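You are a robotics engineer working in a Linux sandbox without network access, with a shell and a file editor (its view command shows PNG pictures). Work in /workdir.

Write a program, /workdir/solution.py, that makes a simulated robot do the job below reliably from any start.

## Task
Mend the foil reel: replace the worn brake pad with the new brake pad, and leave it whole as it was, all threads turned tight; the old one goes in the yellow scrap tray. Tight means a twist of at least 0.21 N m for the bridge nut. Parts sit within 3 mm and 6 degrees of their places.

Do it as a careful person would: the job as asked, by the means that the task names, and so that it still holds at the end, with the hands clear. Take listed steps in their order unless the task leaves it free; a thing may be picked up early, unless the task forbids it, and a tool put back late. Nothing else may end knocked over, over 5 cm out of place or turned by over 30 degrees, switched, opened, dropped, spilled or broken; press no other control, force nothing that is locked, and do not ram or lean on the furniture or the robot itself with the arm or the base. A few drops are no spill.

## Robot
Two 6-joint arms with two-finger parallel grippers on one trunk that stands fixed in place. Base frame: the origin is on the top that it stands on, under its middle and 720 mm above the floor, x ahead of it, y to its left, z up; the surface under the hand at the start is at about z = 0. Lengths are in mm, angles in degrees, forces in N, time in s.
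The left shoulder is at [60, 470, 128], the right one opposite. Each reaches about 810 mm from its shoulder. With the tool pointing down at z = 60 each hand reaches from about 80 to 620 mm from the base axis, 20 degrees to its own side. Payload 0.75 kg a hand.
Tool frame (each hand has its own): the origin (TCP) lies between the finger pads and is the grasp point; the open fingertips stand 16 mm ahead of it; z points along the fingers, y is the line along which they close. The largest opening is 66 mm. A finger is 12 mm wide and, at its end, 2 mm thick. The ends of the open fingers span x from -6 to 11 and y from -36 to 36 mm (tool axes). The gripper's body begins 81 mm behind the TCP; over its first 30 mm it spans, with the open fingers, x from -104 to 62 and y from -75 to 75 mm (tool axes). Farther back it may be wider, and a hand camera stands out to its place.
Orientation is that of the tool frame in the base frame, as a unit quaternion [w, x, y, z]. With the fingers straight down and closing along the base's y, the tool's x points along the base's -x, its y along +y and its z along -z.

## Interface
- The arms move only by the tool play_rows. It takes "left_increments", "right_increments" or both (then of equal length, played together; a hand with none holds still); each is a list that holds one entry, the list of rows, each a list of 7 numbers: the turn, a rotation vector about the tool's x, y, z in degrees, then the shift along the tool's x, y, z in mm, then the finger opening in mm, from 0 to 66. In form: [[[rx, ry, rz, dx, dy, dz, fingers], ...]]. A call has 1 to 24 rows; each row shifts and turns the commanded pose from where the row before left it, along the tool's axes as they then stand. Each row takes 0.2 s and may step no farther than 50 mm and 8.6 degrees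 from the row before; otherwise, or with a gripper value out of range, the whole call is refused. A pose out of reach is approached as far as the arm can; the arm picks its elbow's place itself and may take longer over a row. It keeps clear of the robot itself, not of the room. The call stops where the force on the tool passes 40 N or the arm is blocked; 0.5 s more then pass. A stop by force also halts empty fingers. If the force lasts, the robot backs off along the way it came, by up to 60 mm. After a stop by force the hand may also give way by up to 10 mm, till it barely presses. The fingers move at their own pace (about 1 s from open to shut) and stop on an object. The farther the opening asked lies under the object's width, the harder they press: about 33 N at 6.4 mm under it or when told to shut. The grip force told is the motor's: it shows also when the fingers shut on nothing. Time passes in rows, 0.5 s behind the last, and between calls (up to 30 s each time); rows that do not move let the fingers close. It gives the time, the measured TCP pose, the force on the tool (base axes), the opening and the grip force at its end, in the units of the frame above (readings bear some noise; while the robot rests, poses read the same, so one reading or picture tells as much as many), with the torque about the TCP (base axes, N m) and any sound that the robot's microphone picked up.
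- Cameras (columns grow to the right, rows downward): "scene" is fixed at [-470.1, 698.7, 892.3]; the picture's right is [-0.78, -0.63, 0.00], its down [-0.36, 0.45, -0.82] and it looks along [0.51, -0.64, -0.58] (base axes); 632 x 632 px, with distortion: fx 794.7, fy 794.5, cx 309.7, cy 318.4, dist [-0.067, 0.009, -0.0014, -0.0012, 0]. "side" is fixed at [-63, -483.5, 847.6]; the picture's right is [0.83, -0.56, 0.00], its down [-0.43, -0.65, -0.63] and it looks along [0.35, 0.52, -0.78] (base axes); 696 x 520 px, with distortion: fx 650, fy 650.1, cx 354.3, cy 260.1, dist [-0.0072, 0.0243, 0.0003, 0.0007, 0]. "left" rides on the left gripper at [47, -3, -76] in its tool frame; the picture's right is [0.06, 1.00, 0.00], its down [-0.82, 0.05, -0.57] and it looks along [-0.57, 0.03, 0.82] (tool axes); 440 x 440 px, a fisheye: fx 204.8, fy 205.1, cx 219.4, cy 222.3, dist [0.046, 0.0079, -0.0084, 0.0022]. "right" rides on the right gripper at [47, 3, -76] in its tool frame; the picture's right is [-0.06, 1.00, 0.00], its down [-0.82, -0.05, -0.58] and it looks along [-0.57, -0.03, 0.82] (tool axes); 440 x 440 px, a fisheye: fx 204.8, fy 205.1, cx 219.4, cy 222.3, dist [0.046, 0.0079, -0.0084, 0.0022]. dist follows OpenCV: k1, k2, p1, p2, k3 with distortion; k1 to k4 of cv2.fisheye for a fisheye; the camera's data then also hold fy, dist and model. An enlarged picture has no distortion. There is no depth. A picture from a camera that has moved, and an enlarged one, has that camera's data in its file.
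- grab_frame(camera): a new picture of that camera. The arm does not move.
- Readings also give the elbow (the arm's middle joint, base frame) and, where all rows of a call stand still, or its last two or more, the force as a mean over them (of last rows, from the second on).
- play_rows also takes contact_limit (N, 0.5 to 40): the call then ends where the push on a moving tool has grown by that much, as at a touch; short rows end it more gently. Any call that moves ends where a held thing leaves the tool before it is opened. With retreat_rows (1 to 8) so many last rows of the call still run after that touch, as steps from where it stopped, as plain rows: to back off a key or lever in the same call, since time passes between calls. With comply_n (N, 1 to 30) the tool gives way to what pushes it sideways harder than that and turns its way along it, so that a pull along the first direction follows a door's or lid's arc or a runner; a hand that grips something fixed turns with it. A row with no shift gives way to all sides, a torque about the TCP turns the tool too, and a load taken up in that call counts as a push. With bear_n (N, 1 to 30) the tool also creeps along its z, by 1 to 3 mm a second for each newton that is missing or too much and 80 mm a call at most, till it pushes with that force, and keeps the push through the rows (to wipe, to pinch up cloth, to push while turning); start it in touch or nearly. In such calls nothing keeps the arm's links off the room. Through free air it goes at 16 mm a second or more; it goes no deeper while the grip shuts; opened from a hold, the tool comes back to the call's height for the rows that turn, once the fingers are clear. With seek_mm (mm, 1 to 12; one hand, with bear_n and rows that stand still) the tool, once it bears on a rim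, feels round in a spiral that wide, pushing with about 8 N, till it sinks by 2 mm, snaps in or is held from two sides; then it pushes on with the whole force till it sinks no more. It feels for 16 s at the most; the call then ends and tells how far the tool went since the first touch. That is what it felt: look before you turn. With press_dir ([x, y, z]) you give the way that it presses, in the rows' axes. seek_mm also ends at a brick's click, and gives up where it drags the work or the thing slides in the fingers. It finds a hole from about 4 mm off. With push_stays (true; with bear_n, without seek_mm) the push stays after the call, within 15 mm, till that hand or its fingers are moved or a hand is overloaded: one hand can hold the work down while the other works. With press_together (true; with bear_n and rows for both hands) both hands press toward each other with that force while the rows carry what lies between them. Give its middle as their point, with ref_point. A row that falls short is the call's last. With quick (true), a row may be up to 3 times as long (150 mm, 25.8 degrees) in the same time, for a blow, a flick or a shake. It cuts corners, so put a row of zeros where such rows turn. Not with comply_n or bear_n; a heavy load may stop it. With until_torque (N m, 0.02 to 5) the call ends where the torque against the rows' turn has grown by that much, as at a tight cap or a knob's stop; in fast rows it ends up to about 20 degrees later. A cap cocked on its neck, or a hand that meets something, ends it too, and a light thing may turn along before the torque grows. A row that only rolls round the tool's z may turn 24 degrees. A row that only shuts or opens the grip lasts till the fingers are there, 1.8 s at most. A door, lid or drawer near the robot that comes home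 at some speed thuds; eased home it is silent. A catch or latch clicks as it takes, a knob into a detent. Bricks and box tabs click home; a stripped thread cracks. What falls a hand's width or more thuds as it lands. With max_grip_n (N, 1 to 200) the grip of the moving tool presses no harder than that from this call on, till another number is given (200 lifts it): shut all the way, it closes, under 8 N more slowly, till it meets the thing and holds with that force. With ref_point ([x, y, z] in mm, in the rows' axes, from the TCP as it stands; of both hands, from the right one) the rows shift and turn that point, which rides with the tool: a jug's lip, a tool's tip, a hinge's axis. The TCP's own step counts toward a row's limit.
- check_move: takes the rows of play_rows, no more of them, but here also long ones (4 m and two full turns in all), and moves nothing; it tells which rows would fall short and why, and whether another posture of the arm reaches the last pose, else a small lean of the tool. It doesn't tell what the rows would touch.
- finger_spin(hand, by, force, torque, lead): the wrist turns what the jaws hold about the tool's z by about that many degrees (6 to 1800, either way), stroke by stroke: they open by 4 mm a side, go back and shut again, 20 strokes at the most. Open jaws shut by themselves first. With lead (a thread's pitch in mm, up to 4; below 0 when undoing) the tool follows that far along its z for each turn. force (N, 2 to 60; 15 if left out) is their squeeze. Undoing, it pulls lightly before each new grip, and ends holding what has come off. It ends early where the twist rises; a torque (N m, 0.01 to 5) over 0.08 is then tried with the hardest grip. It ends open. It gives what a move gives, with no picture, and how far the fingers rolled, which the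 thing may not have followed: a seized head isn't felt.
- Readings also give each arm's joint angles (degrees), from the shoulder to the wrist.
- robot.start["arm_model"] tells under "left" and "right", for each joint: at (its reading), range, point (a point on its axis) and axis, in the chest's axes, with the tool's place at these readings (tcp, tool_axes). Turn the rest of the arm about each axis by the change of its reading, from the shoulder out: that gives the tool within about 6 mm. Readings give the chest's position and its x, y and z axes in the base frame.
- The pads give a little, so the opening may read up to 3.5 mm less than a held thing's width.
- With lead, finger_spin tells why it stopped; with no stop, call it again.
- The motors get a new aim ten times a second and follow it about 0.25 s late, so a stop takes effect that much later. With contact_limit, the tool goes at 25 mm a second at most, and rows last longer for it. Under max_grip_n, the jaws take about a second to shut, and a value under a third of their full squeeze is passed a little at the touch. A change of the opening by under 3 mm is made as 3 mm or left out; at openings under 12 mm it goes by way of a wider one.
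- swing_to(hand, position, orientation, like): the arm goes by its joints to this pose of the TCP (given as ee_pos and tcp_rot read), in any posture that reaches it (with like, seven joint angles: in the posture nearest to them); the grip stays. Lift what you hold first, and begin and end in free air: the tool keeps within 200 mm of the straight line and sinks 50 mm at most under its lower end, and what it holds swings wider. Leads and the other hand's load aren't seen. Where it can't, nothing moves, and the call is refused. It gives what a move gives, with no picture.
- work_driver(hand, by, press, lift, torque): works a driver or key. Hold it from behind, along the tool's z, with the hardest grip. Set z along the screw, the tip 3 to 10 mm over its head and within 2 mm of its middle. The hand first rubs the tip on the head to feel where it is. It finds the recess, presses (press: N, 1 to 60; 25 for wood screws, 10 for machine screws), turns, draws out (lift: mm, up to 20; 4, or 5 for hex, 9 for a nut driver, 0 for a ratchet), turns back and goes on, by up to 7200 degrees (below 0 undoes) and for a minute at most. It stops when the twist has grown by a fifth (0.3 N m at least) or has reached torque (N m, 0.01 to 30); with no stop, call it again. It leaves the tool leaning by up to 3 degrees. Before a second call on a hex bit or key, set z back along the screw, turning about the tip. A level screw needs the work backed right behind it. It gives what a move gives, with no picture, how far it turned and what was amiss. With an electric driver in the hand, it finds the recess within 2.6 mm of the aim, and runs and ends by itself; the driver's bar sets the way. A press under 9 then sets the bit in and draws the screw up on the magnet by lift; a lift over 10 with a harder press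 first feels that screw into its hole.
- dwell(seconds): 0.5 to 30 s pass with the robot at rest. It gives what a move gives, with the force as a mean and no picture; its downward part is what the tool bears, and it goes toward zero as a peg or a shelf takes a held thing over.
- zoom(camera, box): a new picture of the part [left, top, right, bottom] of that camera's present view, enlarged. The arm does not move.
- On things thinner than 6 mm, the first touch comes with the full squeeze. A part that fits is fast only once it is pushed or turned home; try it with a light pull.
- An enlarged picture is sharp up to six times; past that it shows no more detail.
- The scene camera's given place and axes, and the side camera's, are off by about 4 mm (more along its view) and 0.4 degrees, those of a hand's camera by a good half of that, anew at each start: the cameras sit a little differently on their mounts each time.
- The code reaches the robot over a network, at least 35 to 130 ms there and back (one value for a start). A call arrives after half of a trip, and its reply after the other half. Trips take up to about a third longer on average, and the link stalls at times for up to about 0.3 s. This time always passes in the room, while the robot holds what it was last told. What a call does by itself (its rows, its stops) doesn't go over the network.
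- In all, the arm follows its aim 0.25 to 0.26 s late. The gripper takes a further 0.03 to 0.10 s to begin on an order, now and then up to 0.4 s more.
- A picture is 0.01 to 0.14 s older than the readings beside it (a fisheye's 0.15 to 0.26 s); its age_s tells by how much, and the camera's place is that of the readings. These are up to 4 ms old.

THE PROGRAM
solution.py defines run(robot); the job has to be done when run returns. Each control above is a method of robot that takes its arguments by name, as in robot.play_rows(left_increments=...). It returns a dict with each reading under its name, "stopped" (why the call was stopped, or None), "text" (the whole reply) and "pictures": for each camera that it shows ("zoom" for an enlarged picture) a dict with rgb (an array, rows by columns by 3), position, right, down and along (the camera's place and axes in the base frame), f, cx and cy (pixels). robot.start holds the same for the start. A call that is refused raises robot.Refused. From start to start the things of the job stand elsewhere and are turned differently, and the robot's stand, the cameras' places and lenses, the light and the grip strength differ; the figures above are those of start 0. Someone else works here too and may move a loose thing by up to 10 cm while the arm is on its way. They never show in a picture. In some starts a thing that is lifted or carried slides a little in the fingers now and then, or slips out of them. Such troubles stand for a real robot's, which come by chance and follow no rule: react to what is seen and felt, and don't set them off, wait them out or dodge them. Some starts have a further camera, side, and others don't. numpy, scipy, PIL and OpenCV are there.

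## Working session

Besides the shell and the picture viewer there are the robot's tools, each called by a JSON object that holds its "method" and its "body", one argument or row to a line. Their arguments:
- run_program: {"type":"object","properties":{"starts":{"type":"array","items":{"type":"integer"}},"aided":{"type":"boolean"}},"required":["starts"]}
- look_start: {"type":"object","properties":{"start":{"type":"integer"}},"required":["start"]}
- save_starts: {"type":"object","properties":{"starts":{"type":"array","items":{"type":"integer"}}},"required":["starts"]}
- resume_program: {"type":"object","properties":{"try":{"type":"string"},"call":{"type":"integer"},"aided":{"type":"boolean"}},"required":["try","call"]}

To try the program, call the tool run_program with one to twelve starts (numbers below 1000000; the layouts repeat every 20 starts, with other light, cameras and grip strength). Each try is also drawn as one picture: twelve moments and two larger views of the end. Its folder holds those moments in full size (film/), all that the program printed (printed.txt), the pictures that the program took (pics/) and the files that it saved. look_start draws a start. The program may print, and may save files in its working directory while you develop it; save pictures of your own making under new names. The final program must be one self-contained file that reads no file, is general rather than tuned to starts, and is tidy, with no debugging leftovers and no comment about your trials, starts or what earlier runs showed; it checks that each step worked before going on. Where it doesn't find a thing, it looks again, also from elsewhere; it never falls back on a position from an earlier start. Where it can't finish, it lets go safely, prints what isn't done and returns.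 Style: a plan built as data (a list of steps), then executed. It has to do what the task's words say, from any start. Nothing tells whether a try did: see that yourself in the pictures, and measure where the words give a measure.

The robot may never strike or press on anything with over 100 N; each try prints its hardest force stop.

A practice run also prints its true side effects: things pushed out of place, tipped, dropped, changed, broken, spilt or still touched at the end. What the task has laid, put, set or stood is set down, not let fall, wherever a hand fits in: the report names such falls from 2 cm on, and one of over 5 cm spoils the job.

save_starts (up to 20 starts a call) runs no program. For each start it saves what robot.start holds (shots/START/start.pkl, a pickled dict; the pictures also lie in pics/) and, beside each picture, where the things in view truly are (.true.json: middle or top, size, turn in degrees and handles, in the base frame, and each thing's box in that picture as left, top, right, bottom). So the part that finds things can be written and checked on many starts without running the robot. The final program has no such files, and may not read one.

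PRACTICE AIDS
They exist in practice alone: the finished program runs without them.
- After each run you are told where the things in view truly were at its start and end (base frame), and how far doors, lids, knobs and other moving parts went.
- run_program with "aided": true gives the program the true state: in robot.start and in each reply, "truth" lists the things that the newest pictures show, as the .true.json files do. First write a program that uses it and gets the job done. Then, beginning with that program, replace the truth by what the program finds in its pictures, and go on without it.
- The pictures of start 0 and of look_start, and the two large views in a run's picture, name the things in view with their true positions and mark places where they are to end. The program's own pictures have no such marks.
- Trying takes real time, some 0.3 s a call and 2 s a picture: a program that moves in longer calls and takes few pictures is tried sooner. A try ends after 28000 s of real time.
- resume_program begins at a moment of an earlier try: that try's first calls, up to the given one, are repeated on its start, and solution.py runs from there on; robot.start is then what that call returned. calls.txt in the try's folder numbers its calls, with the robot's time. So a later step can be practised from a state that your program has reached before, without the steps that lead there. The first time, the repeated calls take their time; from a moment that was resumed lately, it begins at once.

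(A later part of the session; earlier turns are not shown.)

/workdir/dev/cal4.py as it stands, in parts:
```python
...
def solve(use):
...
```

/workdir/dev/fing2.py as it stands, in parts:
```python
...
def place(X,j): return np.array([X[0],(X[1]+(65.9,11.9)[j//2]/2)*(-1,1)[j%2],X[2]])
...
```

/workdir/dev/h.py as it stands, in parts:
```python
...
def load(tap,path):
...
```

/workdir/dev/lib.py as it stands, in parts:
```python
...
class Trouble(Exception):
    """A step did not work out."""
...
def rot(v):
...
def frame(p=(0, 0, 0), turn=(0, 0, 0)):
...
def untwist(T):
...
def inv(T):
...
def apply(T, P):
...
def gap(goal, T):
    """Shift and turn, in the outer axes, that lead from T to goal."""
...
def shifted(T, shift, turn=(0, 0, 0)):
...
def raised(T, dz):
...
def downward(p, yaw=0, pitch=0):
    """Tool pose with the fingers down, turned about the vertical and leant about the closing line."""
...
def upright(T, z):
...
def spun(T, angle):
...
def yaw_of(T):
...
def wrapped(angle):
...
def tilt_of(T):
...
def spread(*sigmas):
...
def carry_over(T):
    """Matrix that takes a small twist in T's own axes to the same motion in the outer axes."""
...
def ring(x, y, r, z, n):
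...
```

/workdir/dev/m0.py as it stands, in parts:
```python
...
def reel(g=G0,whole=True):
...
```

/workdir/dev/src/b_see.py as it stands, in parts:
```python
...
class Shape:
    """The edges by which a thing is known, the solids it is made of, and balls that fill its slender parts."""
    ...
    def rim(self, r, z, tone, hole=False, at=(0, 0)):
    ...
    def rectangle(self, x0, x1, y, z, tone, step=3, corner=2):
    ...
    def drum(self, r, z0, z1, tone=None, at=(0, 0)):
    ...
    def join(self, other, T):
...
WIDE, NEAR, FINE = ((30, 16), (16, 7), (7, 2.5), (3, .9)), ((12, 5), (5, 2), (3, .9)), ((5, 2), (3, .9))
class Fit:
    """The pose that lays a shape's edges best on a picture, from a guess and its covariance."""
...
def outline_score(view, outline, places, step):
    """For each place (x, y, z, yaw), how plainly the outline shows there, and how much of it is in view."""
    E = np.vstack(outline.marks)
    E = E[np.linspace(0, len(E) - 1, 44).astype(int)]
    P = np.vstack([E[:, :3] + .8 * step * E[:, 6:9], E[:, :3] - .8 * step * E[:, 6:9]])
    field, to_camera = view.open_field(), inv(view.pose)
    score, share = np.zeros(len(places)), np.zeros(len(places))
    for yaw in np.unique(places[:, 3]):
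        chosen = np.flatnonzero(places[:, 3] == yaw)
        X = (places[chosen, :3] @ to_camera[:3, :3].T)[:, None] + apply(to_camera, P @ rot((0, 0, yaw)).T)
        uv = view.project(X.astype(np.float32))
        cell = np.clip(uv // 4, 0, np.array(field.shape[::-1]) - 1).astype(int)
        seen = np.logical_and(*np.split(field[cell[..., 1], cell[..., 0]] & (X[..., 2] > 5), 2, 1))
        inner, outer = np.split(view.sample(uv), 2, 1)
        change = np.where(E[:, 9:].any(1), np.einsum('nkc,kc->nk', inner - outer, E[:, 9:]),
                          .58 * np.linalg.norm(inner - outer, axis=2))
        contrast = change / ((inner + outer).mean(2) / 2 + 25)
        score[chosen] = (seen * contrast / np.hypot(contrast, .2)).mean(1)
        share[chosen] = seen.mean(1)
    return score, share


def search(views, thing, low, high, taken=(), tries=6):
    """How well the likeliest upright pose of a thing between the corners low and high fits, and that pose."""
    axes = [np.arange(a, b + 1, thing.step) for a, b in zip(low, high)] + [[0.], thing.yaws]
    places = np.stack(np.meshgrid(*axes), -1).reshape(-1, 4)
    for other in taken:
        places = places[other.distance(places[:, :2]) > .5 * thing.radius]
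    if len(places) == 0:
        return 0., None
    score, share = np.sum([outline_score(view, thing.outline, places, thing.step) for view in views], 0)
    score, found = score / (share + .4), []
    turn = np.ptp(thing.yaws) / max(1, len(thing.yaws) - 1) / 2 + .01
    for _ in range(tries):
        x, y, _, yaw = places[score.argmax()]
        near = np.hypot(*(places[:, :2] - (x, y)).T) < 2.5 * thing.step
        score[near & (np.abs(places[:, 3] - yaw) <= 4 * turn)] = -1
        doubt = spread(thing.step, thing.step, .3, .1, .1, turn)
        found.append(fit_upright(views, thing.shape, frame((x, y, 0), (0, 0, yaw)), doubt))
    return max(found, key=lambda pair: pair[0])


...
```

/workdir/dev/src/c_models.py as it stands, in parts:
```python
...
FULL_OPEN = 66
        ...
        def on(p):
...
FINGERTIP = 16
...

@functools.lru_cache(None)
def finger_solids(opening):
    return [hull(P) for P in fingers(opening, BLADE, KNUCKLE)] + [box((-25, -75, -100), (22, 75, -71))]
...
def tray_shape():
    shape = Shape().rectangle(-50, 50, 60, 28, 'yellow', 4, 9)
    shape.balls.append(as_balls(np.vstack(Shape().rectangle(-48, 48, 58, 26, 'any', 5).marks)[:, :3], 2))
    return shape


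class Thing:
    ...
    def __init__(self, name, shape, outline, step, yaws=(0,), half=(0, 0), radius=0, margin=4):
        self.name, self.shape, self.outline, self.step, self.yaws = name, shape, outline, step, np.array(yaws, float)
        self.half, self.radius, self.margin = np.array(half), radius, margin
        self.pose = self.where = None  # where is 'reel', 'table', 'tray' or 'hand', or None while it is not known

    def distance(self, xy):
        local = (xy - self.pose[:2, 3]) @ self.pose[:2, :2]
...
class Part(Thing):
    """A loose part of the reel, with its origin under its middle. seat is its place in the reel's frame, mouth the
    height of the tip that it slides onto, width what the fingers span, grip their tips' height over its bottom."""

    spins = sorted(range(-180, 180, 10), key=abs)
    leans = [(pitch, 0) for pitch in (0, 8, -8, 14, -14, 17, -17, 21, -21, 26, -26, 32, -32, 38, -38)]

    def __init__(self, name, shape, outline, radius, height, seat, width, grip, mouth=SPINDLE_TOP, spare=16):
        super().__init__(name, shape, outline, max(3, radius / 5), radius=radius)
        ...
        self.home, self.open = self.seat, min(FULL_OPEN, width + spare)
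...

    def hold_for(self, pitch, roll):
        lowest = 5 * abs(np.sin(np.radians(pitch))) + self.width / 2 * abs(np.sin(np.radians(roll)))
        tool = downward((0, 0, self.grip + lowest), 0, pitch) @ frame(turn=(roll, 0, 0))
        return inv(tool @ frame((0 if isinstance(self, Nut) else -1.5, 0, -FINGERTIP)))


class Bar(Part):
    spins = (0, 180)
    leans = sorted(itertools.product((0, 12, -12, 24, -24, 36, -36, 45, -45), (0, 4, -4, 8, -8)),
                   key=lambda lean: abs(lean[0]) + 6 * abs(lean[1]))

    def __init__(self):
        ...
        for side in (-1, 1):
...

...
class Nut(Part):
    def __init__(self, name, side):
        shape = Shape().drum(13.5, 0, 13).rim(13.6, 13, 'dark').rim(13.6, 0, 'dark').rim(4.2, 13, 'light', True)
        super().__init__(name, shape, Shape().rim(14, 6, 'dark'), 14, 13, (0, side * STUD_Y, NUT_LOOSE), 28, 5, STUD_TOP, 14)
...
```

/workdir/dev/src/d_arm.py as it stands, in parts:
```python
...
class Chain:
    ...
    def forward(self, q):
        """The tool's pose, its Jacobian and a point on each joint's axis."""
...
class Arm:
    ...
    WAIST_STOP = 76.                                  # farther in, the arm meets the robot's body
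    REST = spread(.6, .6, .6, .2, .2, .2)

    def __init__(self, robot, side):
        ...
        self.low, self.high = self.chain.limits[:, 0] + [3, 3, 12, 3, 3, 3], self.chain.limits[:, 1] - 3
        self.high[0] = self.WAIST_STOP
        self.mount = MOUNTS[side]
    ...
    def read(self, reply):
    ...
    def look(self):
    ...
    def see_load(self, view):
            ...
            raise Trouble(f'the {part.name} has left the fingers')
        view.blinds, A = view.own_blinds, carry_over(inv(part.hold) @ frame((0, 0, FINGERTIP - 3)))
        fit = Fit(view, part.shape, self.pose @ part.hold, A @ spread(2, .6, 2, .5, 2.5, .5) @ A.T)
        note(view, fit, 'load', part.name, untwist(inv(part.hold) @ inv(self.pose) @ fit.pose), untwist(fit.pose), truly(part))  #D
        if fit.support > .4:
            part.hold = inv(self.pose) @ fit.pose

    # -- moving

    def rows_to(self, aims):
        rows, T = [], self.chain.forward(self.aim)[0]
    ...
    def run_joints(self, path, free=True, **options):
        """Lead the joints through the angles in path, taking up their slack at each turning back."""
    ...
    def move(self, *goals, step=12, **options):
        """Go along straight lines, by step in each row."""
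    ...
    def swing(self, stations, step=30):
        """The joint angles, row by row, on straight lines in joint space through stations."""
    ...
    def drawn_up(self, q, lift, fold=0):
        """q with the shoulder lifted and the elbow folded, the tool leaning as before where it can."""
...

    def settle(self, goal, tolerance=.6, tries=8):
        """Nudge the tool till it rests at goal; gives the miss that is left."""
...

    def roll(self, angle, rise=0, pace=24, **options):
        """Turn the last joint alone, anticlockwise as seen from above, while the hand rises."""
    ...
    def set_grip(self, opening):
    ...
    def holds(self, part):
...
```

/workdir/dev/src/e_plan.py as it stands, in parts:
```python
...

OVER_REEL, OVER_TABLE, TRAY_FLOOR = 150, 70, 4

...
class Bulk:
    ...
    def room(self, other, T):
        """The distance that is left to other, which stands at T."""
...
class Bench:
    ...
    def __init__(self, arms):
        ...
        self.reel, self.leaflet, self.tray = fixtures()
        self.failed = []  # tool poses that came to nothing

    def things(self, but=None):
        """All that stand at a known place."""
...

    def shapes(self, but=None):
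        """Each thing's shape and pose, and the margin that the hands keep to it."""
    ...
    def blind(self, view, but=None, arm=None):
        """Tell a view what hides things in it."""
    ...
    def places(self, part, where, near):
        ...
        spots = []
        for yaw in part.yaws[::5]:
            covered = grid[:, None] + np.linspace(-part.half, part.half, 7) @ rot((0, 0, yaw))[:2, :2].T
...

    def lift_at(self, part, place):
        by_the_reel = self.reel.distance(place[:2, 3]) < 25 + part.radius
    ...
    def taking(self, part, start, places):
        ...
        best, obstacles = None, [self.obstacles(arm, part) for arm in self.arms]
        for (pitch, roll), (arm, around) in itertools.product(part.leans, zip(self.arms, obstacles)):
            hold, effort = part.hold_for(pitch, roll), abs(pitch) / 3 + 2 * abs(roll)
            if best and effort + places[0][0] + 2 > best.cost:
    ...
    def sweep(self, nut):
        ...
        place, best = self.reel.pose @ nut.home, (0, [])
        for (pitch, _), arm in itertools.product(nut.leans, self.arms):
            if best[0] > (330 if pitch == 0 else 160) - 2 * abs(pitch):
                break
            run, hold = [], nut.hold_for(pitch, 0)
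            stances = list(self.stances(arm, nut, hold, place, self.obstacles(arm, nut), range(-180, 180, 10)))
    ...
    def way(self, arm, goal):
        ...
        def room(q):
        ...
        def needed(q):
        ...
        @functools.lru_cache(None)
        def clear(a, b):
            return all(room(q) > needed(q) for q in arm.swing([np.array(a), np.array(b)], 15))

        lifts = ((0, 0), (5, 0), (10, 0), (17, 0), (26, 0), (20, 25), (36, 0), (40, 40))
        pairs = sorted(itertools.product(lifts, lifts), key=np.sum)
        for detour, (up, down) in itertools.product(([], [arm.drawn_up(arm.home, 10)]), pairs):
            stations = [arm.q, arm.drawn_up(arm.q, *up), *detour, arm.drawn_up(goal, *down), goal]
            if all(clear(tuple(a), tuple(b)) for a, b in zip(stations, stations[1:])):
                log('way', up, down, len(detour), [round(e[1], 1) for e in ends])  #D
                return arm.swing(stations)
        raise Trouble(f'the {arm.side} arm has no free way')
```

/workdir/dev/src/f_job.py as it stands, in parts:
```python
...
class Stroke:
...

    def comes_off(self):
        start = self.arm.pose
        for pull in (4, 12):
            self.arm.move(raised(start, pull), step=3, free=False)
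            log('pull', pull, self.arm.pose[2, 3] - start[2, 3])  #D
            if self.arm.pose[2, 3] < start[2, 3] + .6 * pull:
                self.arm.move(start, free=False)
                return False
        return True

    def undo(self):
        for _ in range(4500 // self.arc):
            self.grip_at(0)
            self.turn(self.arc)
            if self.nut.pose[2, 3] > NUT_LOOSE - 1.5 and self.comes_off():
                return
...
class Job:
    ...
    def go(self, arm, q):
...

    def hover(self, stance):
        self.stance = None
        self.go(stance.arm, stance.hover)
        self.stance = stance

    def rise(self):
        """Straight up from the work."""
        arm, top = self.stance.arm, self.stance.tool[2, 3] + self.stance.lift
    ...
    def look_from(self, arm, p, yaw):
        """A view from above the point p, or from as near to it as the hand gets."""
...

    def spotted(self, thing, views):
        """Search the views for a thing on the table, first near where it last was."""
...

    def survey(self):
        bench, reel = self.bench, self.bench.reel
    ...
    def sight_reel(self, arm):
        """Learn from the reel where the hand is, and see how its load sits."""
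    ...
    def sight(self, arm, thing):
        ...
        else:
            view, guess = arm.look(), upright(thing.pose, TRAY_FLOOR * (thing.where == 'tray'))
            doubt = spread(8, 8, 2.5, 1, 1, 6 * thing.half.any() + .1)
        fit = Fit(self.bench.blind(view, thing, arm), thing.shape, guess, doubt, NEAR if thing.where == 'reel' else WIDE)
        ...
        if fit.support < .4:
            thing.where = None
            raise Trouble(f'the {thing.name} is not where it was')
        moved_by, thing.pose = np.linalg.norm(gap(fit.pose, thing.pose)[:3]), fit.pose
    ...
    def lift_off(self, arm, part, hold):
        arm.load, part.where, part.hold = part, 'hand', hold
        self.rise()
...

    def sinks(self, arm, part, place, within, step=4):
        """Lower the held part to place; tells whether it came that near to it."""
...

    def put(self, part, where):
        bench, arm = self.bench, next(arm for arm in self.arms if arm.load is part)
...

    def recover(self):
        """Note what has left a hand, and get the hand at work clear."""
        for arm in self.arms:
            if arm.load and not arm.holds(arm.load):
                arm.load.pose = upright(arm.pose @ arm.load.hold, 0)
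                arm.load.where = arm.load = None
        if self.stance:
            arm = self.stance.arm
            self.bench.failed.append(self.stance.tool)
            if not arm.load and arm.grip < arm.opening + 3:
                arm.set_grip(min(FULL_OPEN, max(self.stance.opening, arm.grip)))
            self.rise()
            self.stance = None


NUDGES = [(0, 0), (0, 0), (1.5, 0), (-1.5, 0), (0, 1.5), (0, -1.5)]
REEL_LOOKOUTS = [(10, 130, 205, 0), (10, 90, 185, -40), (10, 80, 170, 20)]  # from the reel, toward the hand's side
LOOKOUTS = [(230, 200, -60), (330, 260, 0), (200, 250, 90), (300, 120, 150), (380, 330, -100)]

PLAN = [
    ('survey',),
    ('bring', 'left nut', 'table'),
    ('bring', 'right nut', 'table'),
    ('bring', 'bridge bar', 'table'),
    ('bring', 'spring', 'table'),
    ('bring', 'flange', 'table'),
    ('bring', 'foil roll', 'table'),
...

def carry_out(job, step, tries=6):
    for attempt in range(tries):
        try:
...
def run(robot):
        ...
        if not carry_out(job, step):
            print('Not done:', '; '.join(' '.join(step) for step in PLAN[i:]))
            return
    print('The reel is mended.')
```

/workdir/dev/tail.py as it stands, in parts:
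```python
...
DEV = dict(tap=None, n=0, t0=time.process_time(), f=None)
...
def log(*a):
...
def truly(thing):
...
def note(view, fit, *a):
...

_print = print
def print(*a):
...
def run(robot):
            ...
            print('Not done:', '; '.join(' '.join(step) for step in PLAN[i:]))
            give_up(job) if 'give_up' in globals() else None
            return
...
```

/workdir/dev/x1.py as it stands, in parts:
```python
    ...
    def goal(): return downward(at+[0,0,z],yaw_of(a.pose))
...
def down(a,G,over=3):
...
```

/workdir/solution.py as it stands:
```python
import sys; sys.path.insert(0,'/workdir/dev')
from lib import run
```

```bash
cd /workdir/dev; cp -r src src_022; python - <<'E'
import re
def sub(f,a,b,n=1):
    s=open('src/'+f).read(); assert s.count(a)>=1,(f,a); assert n!=1 or s.count(a)==1,(f,a,s.count(a)); open('src/'+f,'w').write(s.replace(a,b))
# --- search
sub('b_see.py',"""    for yaw in np.unique(places[:, 3]):
        chosen = np.flatnonzero(places[:, 3] == yaw)
        X = (places[chosen, :3] @ to_camera[:3, :3].T)[:, None] + apply(to_camera, P @ rot((0, 0, yaw)).T)
""","""    alike = [np.flatnonzero(places[:, 3] == yaw) for yaw in np.unique(places[:, 3])]
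    for chosen in [batch for group in alike for batch in np.array_split(group, 1 + len(group) // 5000)]:
        turned = P @ rot((0, 0, places[chosen[0], 3])).T
        X = (places[chosen, :3] @ to_camera[:3, :3].T)[:, None] + apply(to_camera, turned)
""")
sub('b_see.py',"""def search(views, thing, low, high, taken=(), tries=6):
    \"\"\"How well the likeliest upright pose of a thing between the corners low and high fits, and that pose.\"\"\"
    axes = [np.arange(a, b + 1, thing.step) for a, b in zip(low, high)] + [[0.], thing.yaws]
    places = np.stack(np.meshgrid(*axes), -1).reshape(-1, 4)
    for other in taken:
        places = places[other.distance(places[:, :2]) > .5 * thing.radius]
    if len(places) == 0:
        return 0., None
""","""def search(views, thing, spots, tries=6):
    \"\"\"How well the likeliest upright pose of a thing at one of spots fits, and that pose.\"\"\"
    if len(spots) == 0:
        return 0., None
    places = np.vstack([np.c_[spots, np.full(len(spots), yaw)] for yaw in thing.yaws])
""")
sub('b_see.py',"x, y, _, yaw = places[score.argmax()]","x, y, z, yaw = places[score.argmax()]")
sub('b_see.py',"frame((x, y, 0), (0, 0, yaw)), doubt))","frame((x, y, z), (0, 0, yaw)), doubt))")
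# --- models
sub('c_models.py',"shape = Shape().drum(13.5, 0, 13).rim(13.6, 13, 'dark').rim(13.6, 0, 'dark').rim(4.2, 13, 'light', True)",
 "shape = Shape().drum(13.25, 0, 12.7).rim(13.35, 12.7, 'dark').rim(13.35, 0, 'dark').rim(4.4, 12.7, 'any', True)")
sub('c_models.py',"""    shape = Shape().rectangle(-50, 50, 60, 28, 'yellow', 4, 9)
""","""    shape = Shape().rectangle(-50, 50, 60, 28, 'yellow', 4, 9)
""")
sub('c_models.py',"""    spins = (0, 180)
    leans = sorted(itertools.product((0, 12, -12, 24, -24, 36, -36, 45, -45), (0, 4, -4, 8, -8)),
                   key=lambda lean: abs(lean[0]) + 6 * abs(lean[1]))
""","""    spins, resting_yaws = (0,), range(-180, 180, 30)
    leans = sorted(itertools.product((0, 12, -12, 24, -24, 36, -36, 45, -45), (0, 4, -4, 8, -8), (90, -90)),
                   key=lambda lean: abs(lean[0]) + 6 * abs(lean[1]))
""")
sub('c_models.py',"""
    def hold_for(self, pitch, roll):
        return spun(super().hold_for(pitch, roll), 90)
""","")
sub('c_models.py',"""    spins = sorted(range(-180, 180, 10), key=abs)
    leans = [(pitch, 0) for""","""    spins, resting_yaws = sorted(range(-180, 180, 10), key=abs), (0,)
    leans = [(pitch, 0, 0) for""")
sub('c_models.py',"def hold_for(self, pitch, roll):\n        lowest","def hold_for(self, pitch, roll, yaw):\n        lowest")
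sub('c_models.py',"downward((0, 0, self.grip + lowest), 0, pitch)","downward((0, 0, self.grip + lowest), yaw, pitch)")
# --- arm
sub('d_arm.py',"self.high[0] = self.WAIST_STOP","self.high[0], self.low[4] = self.WAIST_STOP, self.WRIST_STOP")
sub('d_arm.py',"""    REST = spread(""","""    WRIST_STOP = 10.                                  # straighter, the wrist may flip over
    REST = spread(""")
s=open('src/d_arm.py').read()
a=s.index("        view.blinds, A = view.own_blinds"); b=s.index("    # -- moving")
s=s[:a]+"""        view.blinds, A = view.own_blinds, carry_over(inv(part.hold) @ frame((0, 0, FINGERTIP - 3)))
        doubt = A @ spread(2, .6, 2, .5, 2.5, .5) @ A.T
        fit, slid = [Fit(view, part.shape, self.pose @ part.hold, k * doubt, passes) for k, passes in ((1, NEAR), (9, WIDE))]
        fit = slid if slid.support > fit.support + .06 else fit
        note(view, fit, 'load', part.name, untwist(inv(part.hold) @ inv(self.pose) @ fit.pose), untwist(fit.pose), truly(part))  #D
        if fit.support > .4:
            part.hold = inv(self.pose) @ fit.pose

"""+s[b:]
a=s.index("    def settle("); b=s.index("    def roll(")
s=s[:a]+'''    def settle(self, goal, tolerance, tries):
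        """Nudge the tool till it rests at goal. What counts most is where its load then stands in plan."""
        hold, lever = (self.load.hold, self.load.half.max() + 10) if self.load else (np.eye(4), 40)
        weights = np.array([1, 1, .25 if self.load else .5, .6, .6, np.radians(lever)])
        for attempt in range(tries + 1):
            miss = gap(goal @ hold, self.pose @ hold) * weights
            size = max(np.linalg.norm(miss[:3]), np.linalg.norm(miss[3:]))
            trace(self, attempt, miss / weights, size)  #D
            if size < tolerance + .03 * attempt or attempt == tries:
                return size  #D
                return
            to_load = carry_over(frame(-self.pose[:3, :3] @ hold[:3, 3]))
            J = to_load @ self.chain.forward(self.q + self.errors[:6])[1] * weights[:, None]
            d = np.linalg.solve(J.T @ J + .05 * np.eye(6), J.T @ miss)
            taken_up = np.abs(np.sign(d) * self.SLACK - (self.aim - self.q - self.trail)) < .15
            J = J * ((np.abs(d) > self.TRIFLE) | taken_up)
            self.run_joints([self.q + .8 * np.linalg.solve(J.T @ J + .05 * np.eye(6), J.T @ miss)])

'''+s[b:]
open('src/d_arm.py','w').write(s)
# --- plan
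sub('e_plan.py',"for yaw in part.yaws[::5]:","for yaw in part.resting_yaws:")
sub('e_plan.py',"""        for (pitch, roll), (arm, around) in itertools.product(part.leans, zip(self.arms, obstacles)):
            hold, effort = part.hold_for(pitch, roll), abs(pitch) / 3 + 2 * abs(roll)""","""        for (pitch, roll, yaw), (arm, around) in itertools.product(part.leans, zip(self.arms, obstacles)):
            hold, effort = part.hold_for(pitch, roll, yaw), abs(pitch) / 3 + 2 * abs(roll)""")
sub('e_plan.py',"for (pitch, _), arm in itertools.product(nut.leans, self.arms):","for (pitch, _, _), arm in itertools.product(nut.leans, self.arms):")
sub('e_plan.py',"nut.hold_for(pitch, 0)","nut.hold_for(pitch, 0, 0)")
s=open('src/e_plan.py').read()
a=s.index("        @functools.lru_cache(None)\n        def clear")
s=s[:a]+'''        def clear(a, b):
            return all(room(q) > needed(q) for q in arm.swing([a, b], 15))

        if clear(arm.q, goal):
            return arm.swing([arm.q, goal])
        lifts, chance = ((5, 0), (10, 0), (17, 0), (26, 0), (20, 25), (36, 0), (40, 40)), np.random.default_rng(0)
        vias = [arm.drawn_up(q, *lift) for lift in lifts for q in (arm.q, goal)] + [arm.drawn_up(arm.home, 10)]
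        vias += [arm.drawn_up(arm.q + chance.random(6) * (goal - arm.q), *chance.uniform((0, -20), (50, 45)))
                 for _ in range(150)]
        trees = [[arm.q]], [[goal]]  # the routes that are known to be clear from each end
        for via in vias:
            out, back = links = [next((route for route in tree[:25] if clear(route[-1], via)), None) for tree in trees]
            if out and back:
                log('way', len(out), len(back), [len(t) for t in trees], [round(float(e[1]), 1) for e in ends])  #D
                return arm.swing(out + [via] + back[::-1])
            for tree, route in zip(trees, links):
                if route:
                    tree.append(route + [via])
        raise Trouble(f'the {arm.side} arm has no free way')
'''
s=s.replace('''    def lift_at(self''','''    def floor(self, xy):
        """The height at which a thing would lie at each of the points xy."""
        levels = [z * (thing.distance(xy) <= 0) for thing, z in ((self.reel, PLATE_TOP), (self.tray, TRAY_FLOOR)) if thing.where]
        return np.max([np.zeros(len(xy))] + levels, 0)

    def spots(self, thing, low, high, mistakes=()):
        """The points between the corners low and high where a thing might lie."""
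        xy = np.stack(np.meshgrid(*[np.arange(a, b + 1, thing.step) for a, b in zip(low, high)]), -1).reshape(-1, 2)
        feet = [((0, 0), 50)] + [(arm.chain.shoulder[:2], 90) for arm in self.arms] + [(T[:2, 3], 20) for T in mistakes]
        for middle, radius in feet:
            xy = xy[np.linalg.norm(xy - middle, axis=1) > radius]
        for other in self.things(thing):
            if other.where != 'reel' and not (thing.dropped and other in (self.reel, self.tray)):
                xy = xy[other.distance(xy) > .5 * thing.radius]
        return np.c_[xy, self.floor(xy)]

    def lift_at(self''')
s=s.replace("OVER_REEL, OVER_TABLE, TRAY_FLOOR = 150, 70, 4","OVER_REEL, OVER_TABLE, PLATE_TOP, TRAY_FLOOR = 150, 70, 7.5, 4")
open('src/e_plan.py','w').write(s)
sub('c_models.py',"""'hand', or None while it is not known
""","""'hand', or None while it is not known
        self.dropped = False
""")
# --- job
s=open('src/f_job.py').read()
def rep(a,b,new):
    global s
    i=s.index(a); j=s.index(b,i); s=s[:i]+new+s[j:]
rep("    def comes_off(self):","    def undo(self):",'''    def comes_off(self):
        """Pull at the nut; it is loose if it follows, or will not go back down."""
        start = self.arm.pose
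        for pull in (10, 20):
            self.arm.move(raised(start, pull), step=3, free=False)
            risen = self.arm.pose[2, 3] - start[2, 3]
            log('pull', pull, risen)  #D
            if risen > 7:
                return True
            if risen < 2:
                break
        self.arm.move(raised(start, -2 * (risen > 2)), step=3, free=False)
        return self.arm.pose[2, 3] > start[2, 3] + 2

''')
rep("    def hover(self","    def rise(",'''    def hover(self, stance):
        self.stance = None
        self.bench.tried = stance.tool
        self.go(stance.arm, stance.hover)
        self.stance = stance

''')
rep("    def spotted(self","    def survey(",'''    def spotted(self, thing, views, low, high, mistakes=()):
        views = [self.bench.blind(view, thing) for view in views]
        quality, pose = search(views, thing, self.bench.spots(thing, low, high, mistakes))
        log('search', thing.name, len(views), quality, None if pose is None else untwist(pose), truly(thing))  #D
        keep(thing, views)  #D
        return quality, pose

    def close_look(self, point, height):
        arm = self.arms[int(point[1] < 0)]
        return arm, self.look_from(arm, [point[0] + 20, point[1], height], 0)

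    def borne_out(self, thing, pose):
        """Whether a look from close by shows a thing near pose."""
        xy = pose[:2, 3]
        _, view = self.close_look(xy, 105 + thing.half.max())
        quality, pose = self.spotted(thing, [view], xy - 25, xy + 25)
        if quality > .55:
            self.bench.found(thing, pose)
        return quality > .55

    def on_its_tip(self, part):
        """Whether a part that left the fingers has slid back onto its spindle or stud."""
        seat = self.bench.seat(part)
        arm, _ = self.close_look(seat[:2, 3], 190)
        view = self.bench.blind(self.sight_reel(arm), part)
        fits = [Fit(view, part.shape, raised(seat, z), spread(.8, .8, 3, 2, 2, .3)) for z in np.arange(0, part.mouth - seat[2, 3], 6)]
        fit = max(fits, key=lambda fit: fit.support * (fit.count > 25) + .06 * (fit is fits[0]))
        note(view, fit, 'tip', part.name, gap(fit.pose, seat), truly(part))  #D
        if fit.support > .55:
            part.pose, part.where = fit.pose, 'reel' if np.linalg.norm(gap(fit.pose, seat)[:3]) < 3.5 else 'astray'
        return fit.support > .55

    def locate(self, thing, views):
        """Find a thing in these views, or else with further ones from one lookout after another."""
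        bench, mistakes, fields = self.bench, [], [((0, -460), (760 if thing is self.bench.leaflet else 600, 460))]
        if thing.pose is not None:
            fields.insert(0, (thing.pose[:2, 3] - 130, thing.pose[:2, 3] + 130))
        if thing.dropped and bench.reel.distance(thing.pose[:2, 3]) < 10 and self.on_its_tip(thing):
            return
        for lookout in [None] + [(arm, (x, arm.sign * y, 230), arm.sign * yaw) for x, y, yaw in LOOKOUTS for arm in self.arms]:
            if lookout:
                views = views[-5:] + [self.look_from(*lookout)]
            for field in fields:
                quality, pose = self.spotted(thing, views, *field, mistakes)
                if thing is bench.leaflet or thing is bench.reel:
                    if quality > .47:
                        return bench.found(thing, pose)
                elif quality > .3:
                    if self.borne_out(thing, pose):
                        return
                    mistakes.append(pose)
        raise Trouble(f'the {thing.name} is nowhere to be seen')

''')
s=s.replace("""            view, guess = arm.look(), upright(thing.pose, TRAY_FLOOR * (thing.where == 'tray'))
""","""            view, guess = arm.look(), thing.pose
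            if thing.where != 'astray':
                guess = upright(guess, self.bench.floor(guess[None, :2, 3])[0] * (thing is not self.bench.tray))
""")
s=s.replace("""            thing.where = None
            raise Trouble(f'the {thing.name} is not where it was')""","""            thing.where, thing.dropped = None, thing.where in ('reel', 'astray')
            raise Trouble(f'the {thing.name} is not where it was')""")
rep("    def sinks(self","    def put(self",'''    def sinks(self, arm, part, place, within):
        """Lower the held part to place; tells whether it came that near to it."""
        for push in (3, 8):
            arm.move(raised(place, -push) @ inv(part.hold), step=4, free=False)
            log('sink', place[2, 3], push, gap(arm.pose @ part.hold, place), arm.reply[arm.side + '_force'])  #D
            if (arm.pose @ part.hold)[2, 3] < place[2, 3] + within:
                return True
        return False

    def enters(self, arm, part, mouth):
        """Lower the held part onto the tip at mouth, stirring it if it catches; tells whether it went on."""
        for depth, stir in ((6.5, 0), (6.5, 3), (10, 4.5)):
            low = raised(mouth, -depth) @ inv(part.hold)
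            arm.move(*[shifted(low, shift) for shift in ring(0, 0, stir, 0, 8) if stir], low, step=2, free=False)
            log('enter', depth, stir, gap(arm.pose @ part.hold, mouth), arm.reply[arm.side + '_force'], truly(part))  #D
            if (arm.pose @ part.hold)[2, 3] < mouth[2, 3] - 3.3:
                if not isinstance(part, Bar):
                    return True
                self.sight_reel(arm)
                return tilt_of(arm.pose @ part.hold) < 2.5  # an end that is caught tips it in the fingers
        return False

    def slide_on(self, arm, part, place):
        """Find the tip that the part goes onto, and lead the part down to its seat."""
        mouth, seat = raised(place, part.mouth - place[2, 3]), place[2, 3]
        self.sight_reel(arm)
        for nudge in NUDGES:
            arm.move(shifted(mouth, (*nudge, 5)) @ inv(part.hold), step=8)
            self.sight_reel(arm)
            miss = arm.settle(shifted(mouth, (*nudge, 4)) @ inv(part.hold), .45, 14)
            log('mouth', nudge, miss, gap(arm.pose @ part.hold, mouth), truly(part))  #D
            if self.enters(arm, part, shifted(mouth, (*nudge, 0))):
                break
        else:
            raise Trouble(f'the {part.name} does not go on')
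        for z in [*np.arange(part.mouth - 22, seat + 8, -20), seat]:
            if not self.sinks(arm, part, raised(place, z - seat), 2.3 if isinstance(part, Nut) else 3.5):
                raise Trouble(f'the {part.name} sticks')

''')
s=s.replace("arm.load, part.where, part.hold = part, 'hand', hold","arm.load, part.where, part.hold, part.dropped = part, 'hand', hold, False")
rep("    def recover(self):","NUDGES = ",'''    def recover(self):
        """Note what has left a hand, and get the hand at work clear."""
        for arm in self.arms:
            if arm.load:
                arm.read(self.robot.dwell(seconds=1))
            if arm.load and not arm.holds(arm.load):
                arm.load.pose, arm.load.dropped = upright(arm.pose @ arm.load.hold, 0), True
                arm.load.where = arm.load = self.bench.tried = None
        if self.bench.tried is not None:
            self.bench.failed.append(self.bench.tried)
        if self.stance:
            arm = self.stance.arm
            if not arm.load:
                arm.set_grip(min(FULL_OPEN, max(self.stance.opening, arm.grip)))
            self.rise()
        self.stance = self.bench.tried = None

    def give_up(self):
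        """Set down what a hand still holds, and get both hands clear."""
        for arm in self.arms:
            if arm.load:
                carry_out(self, ('bring', arm.load.name, 'table'))
        carry_out(self, ('rest',))


''')
s=s.replace("NUDGES = [(0, 0), (0, 0), (1.5, 0), (-1.5, 0), (0, 1.5), (0, -1.5)]","NUDGES = [(0, 0), (0, 0), (0, 0), (1.2, 0), (-1.2, 0), (0, 1.2), (0, -1.2)]")
s=s.replace("""def carry_out(job, step, tries=6):
""","""def carry_out(job, step, tries=8):
    job.bench.failed.clear()
""")
s=s.replace("""            print('Not done:', '; '.join(' '.join(step) for step in PLAN[i:]))
            return
""","""            job.give_up()
            print('Not done:', '; '.join(' '.join(step) for step in PLAN[i:]))
            return
""")
open('src/f_job.py','w').write(s)
sub('e_plan.py',"        self.failed = []  # tool poses that came to nothing","        self.tried, self.failed = None, []  # the last tool pose that was made for, and those that came to nothing")
sub('e_plan.py',"""    def shapes(self, but=None):""","""    def found(self, thing, pose):
        if isinstance(thing, Bar) and abs(wrapped(yaw_of(pose) - yaw_of(thing.pose))) > 90:
            pose = spun(pose, 180)
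        in_tray = thing.dropped and self.tray.distance(pose[:2, 3]) <= 0
        thing.pose, thing.where = pose, 'tray' if in_tray else 'astray' if pose[2, 3] > 1 else 'table'

    def shapes(self, but=None):""")
s=open('tail.py').read()
s=s.replace("give_up(job) if 'give_up' in globals() else None","job.give_up()")
s=s.replace("_print = print","""def trace(arm, attempt, miss, size):
    if DEV['tap']:
        with open('settle.txt', 'a') as f: f.write(' '.join(f'{x:.3f}' for x in [DEV['tap'].n, arm.sign, attempt, arm.load is not None, size, *miss, *arm.aim, *arm.q, *arm.trail]) + '\\n')

def keep(thing, views):
    pass

_print = print""")
open('tail.py','w').write(s)
E
sed -i 's/part.hold=part,.hand.,inv(st.tool)@st.place/&/' tp.py; python build.py lib; (python tp.py 0 1 2 3 4 5 6 7 8 9 > /tmp/tp1.txt 2>&1 &  python tp.py 10 11 12 13 14 15 16 17 18 19 > /tmp/tp2.txt 2>&1; wait); grep -h 'FAIL\|total\|RELAY\|Error\|bridge bar' /tmp/tp1.txt /tmp/tp2.txt | cut -c1-170
```

```text
 0 bring bridge bar table     take r c10.0 yaw   90 pitch   0 roll  0 at(280,-50,-0) r18 | put r c10.0 yaw   -0 pitch   0 roll  0 at(360,-360,-90) r20 0.3s
 0 bring bridge bar reel      take r c 2.0 yaw   -0 pitch   0 roll  0 at(360,-360,-90) r28 | put r c 0.0 yaw   90 pitch   0 roll  0 at(280,-50,-0) r19 0.2s
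0 total 10s
 1 bring bridge bar table     take l c13.3 yaw  -90 pitch   0 roll  0 at(180,50,-0) r24 | put l c11.1 yaw  -30 pitch   0 roll  0 at(400,340,60) r24 0.5s
 1 bring bridge bar reel      take l c 4.2 yaw  -30 pitch   0 roll  0 at(400,340,60) r21 | put l c 2.2 yaw  -90 pitch   0 roll  0 at(180,50,-0) r24 0.5s
1 total 11s
 2 bring bridge bar table     take l c36.8 yaw   87 pitch  45 roll  3 at(130,0,-0) r31 | put l c 9.8 yaw  -33 pitch  45 roll  3 at(340,320,-120) r35 1.1s
 2 bring bridge bar reel      take l c27.2 yaw  -33 pitch  45 roll  3 at(340,320,-120) r25 | put l c 3.9 yaw   87 pitch  45 roll  3 at(130,0,-0) r35 1.5s
2 total 16s
 3 bring bridge bar table     take l c10.9 yaw   90 pitch   0 roll  0 at(280,50,-0) r32 | put l c10.9 yaw  -90 pitch   0 roll  0 at(340,400,-180) r30 0.3s
 3 bring bridge bar reel      take l c 2.0 yaw  -90 pitch   0 roll  0 at(340,400,-180) r24 | put l c 0.0 yaw   90 pitch   0 roll  0 at(280,50,-0) r30 0.2s
3 total 11s
 4 bring bridge bar table     take l c 8.3 yaw   90 pitch   0 roll  0 at(280,50,-0) r34 | put l c 8.3 yaw  -60 pitch   0 roll  0 at(380,280,-150) r29 0.4s
 4 bring bridge bar reel      take l c 2.0 yaw  -60 pitch   0 roll  0 at(380,280,-150) r11 | put l c 0.0 yaw   90 pitch   0 roll  0 at(280,50,-0) r28 0.3s
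4 total 9s
 5 bring bridge bar table     take l c 9.9 yaw   90 pitch   0 roll  0 at(280,50,-0) r31 | put l c 9.9 yaw   30 pitch   0 roll  0 at(340,360,-60) r17 0.4s
 5 bring bridge bar reel      take l c 2.0 yaw   30 pitch   0 roll  0 at(340,360,-60) r35 | put l c 0.0 yaw   90 pitch   0 roll  0 at(280,50,-0) r17 0.3s
5 total 10s
 6 bring bridge bar table     take r c 9.5 yaw   90 pitch   0 roll  0 at(230,0,-0) r18 | put r c 9.5 yaw   30 pitch   0 roll  0 at(380,-260,-60) r21 0.5s
 6 bring bridge bar reel      take r c 2.0 yaw   30 pitch   0 roll  0 at(380,-260,-60) r29 | put r c 0.0 yaw   90 pitch   0 roll  0 at(230,0,-0) r19 0.3s
6 total 7s
 7 bring bridge bar table     take l c12.0 yaw  -90 pitch   0 roll  0 at(180,50,-0) r30 | put l c 9.7 yaw -180 pitch   0 roll  0 at(360,300,-90) r18 0.3s
 7 bring bridge bar reel      take l c 4.3 yaw -180 pitch   0 roll  0 at(360,300,-90) r30 | put l c 2.3 yaw  -90 pitch   0 roll  0 at(180,50,-0) r18 0.2s
7 total 9s
 8 bring bridge bar table     take r c16.1 yaw   90 pitch   0 roll  0 at(180,-50,-0) r17 | put r c13.8 yaw   30 pitch   0 roll  0 at(400,-420,-60) r26 1.1s
 8 bring bridge bar reel      take r c 4.3 yaw   30 pitch   0 roll  0 at(400,-420,-60) r30 | put r c 2.3 yaw   90 pitch   0 roll  0 at(180,-50,-0) r26 0.6s
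8 total 11s
 9 bring bridge bar table     take r c 9.8 yaw   90 pitch   0 roll  0 at(230,0,-0) r18 | put r c 9.8 yaw   -0 pitch   0 roll  0 at(320,-300,-90) r18 0.3s
 9 bring bridge bar reel      take r c 2.0 yaw   -0 pitch   0 roll  0 at(320,-300,-90) r27 | put r c 0.0 yaw   90 pitch   0 roll  0 at(230,0,-0) r18 0.2s
9 total 5s
10 bring bridge bar table     take r c17.2 yaw   90 pitch   0 roll  0 at(180,-50,-0) r18 | put r c14.9 yaw  120 pitch   0 roll  0 at(280,-400,30) r18 1.1s
10 bring bridge bar reel      take r c 5.7 yaw  120 pitch   0 roll  0 at(280,-400,30) r35 | put r c 2.3 yaw   90 pitch   0 roll  0 at(180,-50,-0) r18 0.2s
10 total 9s
11 bring bridge bar table     take l c 9.0 yaw  -90 pitch   0 roll  0 at(230,50,-0) r29 | put l c 9.0 yaw -120 pitch   0 roll  0 at(300,320,-30) r14 0.3s
11 bring worn pad tray        take l c13.5 yaw -180 pitch -17 roll  0 at(230,50,-180) r42 RELAY | put l c 2.1 yaw  -70 pitch -17 roll  0 at(340,-60,110) r22 take r c 3.9 
11 bring bridge bar reel      take l c 2.0 yaw -120 pitch   0 roll  0 at(300,320,-30) r19 | put l c 0.0 yaw  -90 pitch   0 roll  0 at(230,50,-0) r14 0.1s
11 total 8s
12 bring bridge bar table     take l c 7.6 yaw   90 pitch   0 roll  0 at(380,50,-0) r37 | put l c 6.2 yaw  -90 pitch   0 roll  0 at(240,140,-180) r31 0.3s
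12 bring bridge bar reel      take l c 3.4 yaw  -90 pitch   0 roll  0 at(240,140,-180) r14 | put l c 1.4 yaw   90 pitch   0 roll  0 at(380,50,-0) r31 0.1s
12 total 9s
13 bring bridge bar table     take l c12.1 yaw  -90 pitch   0 roll  0 at(180,50,-0) r30 | put l c 9.8 yaw  -30 pitch   0 roll  0 at(340,320,60) r17 0.3s
13 bring bridge bar reel      take l c 4.3 yaw  -30 pitch   0 roll  0 at(340,320,60) r14 | put l c 2.3 yaw  -90 pitch   0 roll  0 at(180,50,-0) r17 0.2s
13 total 9s
14 bring bridge bar table     take l c15.9 yaw   90 pitch  12 roll  0 at(180,0,-0) r28 | put l c 9.3 yaw   -0 pitch  12 roll  0 at(320,300,-90) r19 0.3s
14 bring bridge bar reel      take l c 7.6 yaw   -0 pitch  12 roll  0 at(320,300,-90) r27 | put l c 2.5 yaw   90 pitch  12 roll  0 at(180,0,-0) r19 0.2s
14 total 8s
15 bring bridge bar table     take l c31.4 yaw   88 pitch  36 roll  3 at(130,50,-0) r37 | put l c 9.8 yaw   58 pitch  36 roll  3 at(280,380,-30) r24 0.5s
15 bring bridge bar reel      take l c22.3 yaw   58 pitch  36 roll  3 at(280,380,-30) r26 | put l c 1.6 yaw   88 pitch  36 roll  3 at(130,50,-0) r24 0.8s
15 total 12s
16 bring bridge bar table     take l c17.1 yaw  -90 pitch   0 roll  0 at(180,50,-0) r27 | put l c14.9 yaw  150 pitch   0 roll  0 at(400,420,-120) r47 0.8s
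16 bring bridge bar reel      take l c 4.7 yaw  150 pitch   0 roll  0 at(400,420,-120) r48 | put l c 2.2 yaw  -90 pitch   0 roll  0 at(180,50,-0) r47 0.4s
16 total 9s
17 bring bridge bar table     take r c14.3 yaw   90 pitch   0 roll  0 at(180,-50,-0) r18 | put r c12.1 yaw  -60 pitch   0 roll  0 at(300,-400,-150) r26 0.5s
17 bring bridge bar reel      take r c 5.0 yaw  -60 pitch   0 roll  0 at(300,-400,-150) r35 | put r c 2.2 yaw   90 pitch   0 roll  0 at(180,-50,-0) r26 0.2s
17 total 12s
18 bring bridge bar table     take r c15.3 yaw  -90 pitch  12 roll  0 at(180,0,-0) r19 | put r c 8.7 yaw -180 pitch  12 roll  0 at(340,-260,-90) r46 0.6s
18 bring bridge bar reel      take r c 7.6 yaw -180 pitch  12 roll  0 at(340,-260,-90) r43 | put r c 2.6 yaw  -90 pitch  12 roll  0 at(180,0,-0) r46 0.5s
18 total 10s
19 bring bridge bar table     take l c36.4 yaw   87 pitch  45 roll  3 at(130,0,-0) r37 | put l c 9.4 yaw  -33 pitch  45 roll  3 at(340,300,-120) r36 0.8s
19 bring bridge bar reel      take l c27.2 yaw  -33 pitch  45 roll  3 at(340,300,-120) r29 | put l c 3.9 yaw   87 pitch  45 roll  3 at(130,0,-0) r36 1.2s
19 total 13s
```

```bash
cd /workdir; python dev/build.py
```

```text
(no output)
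```

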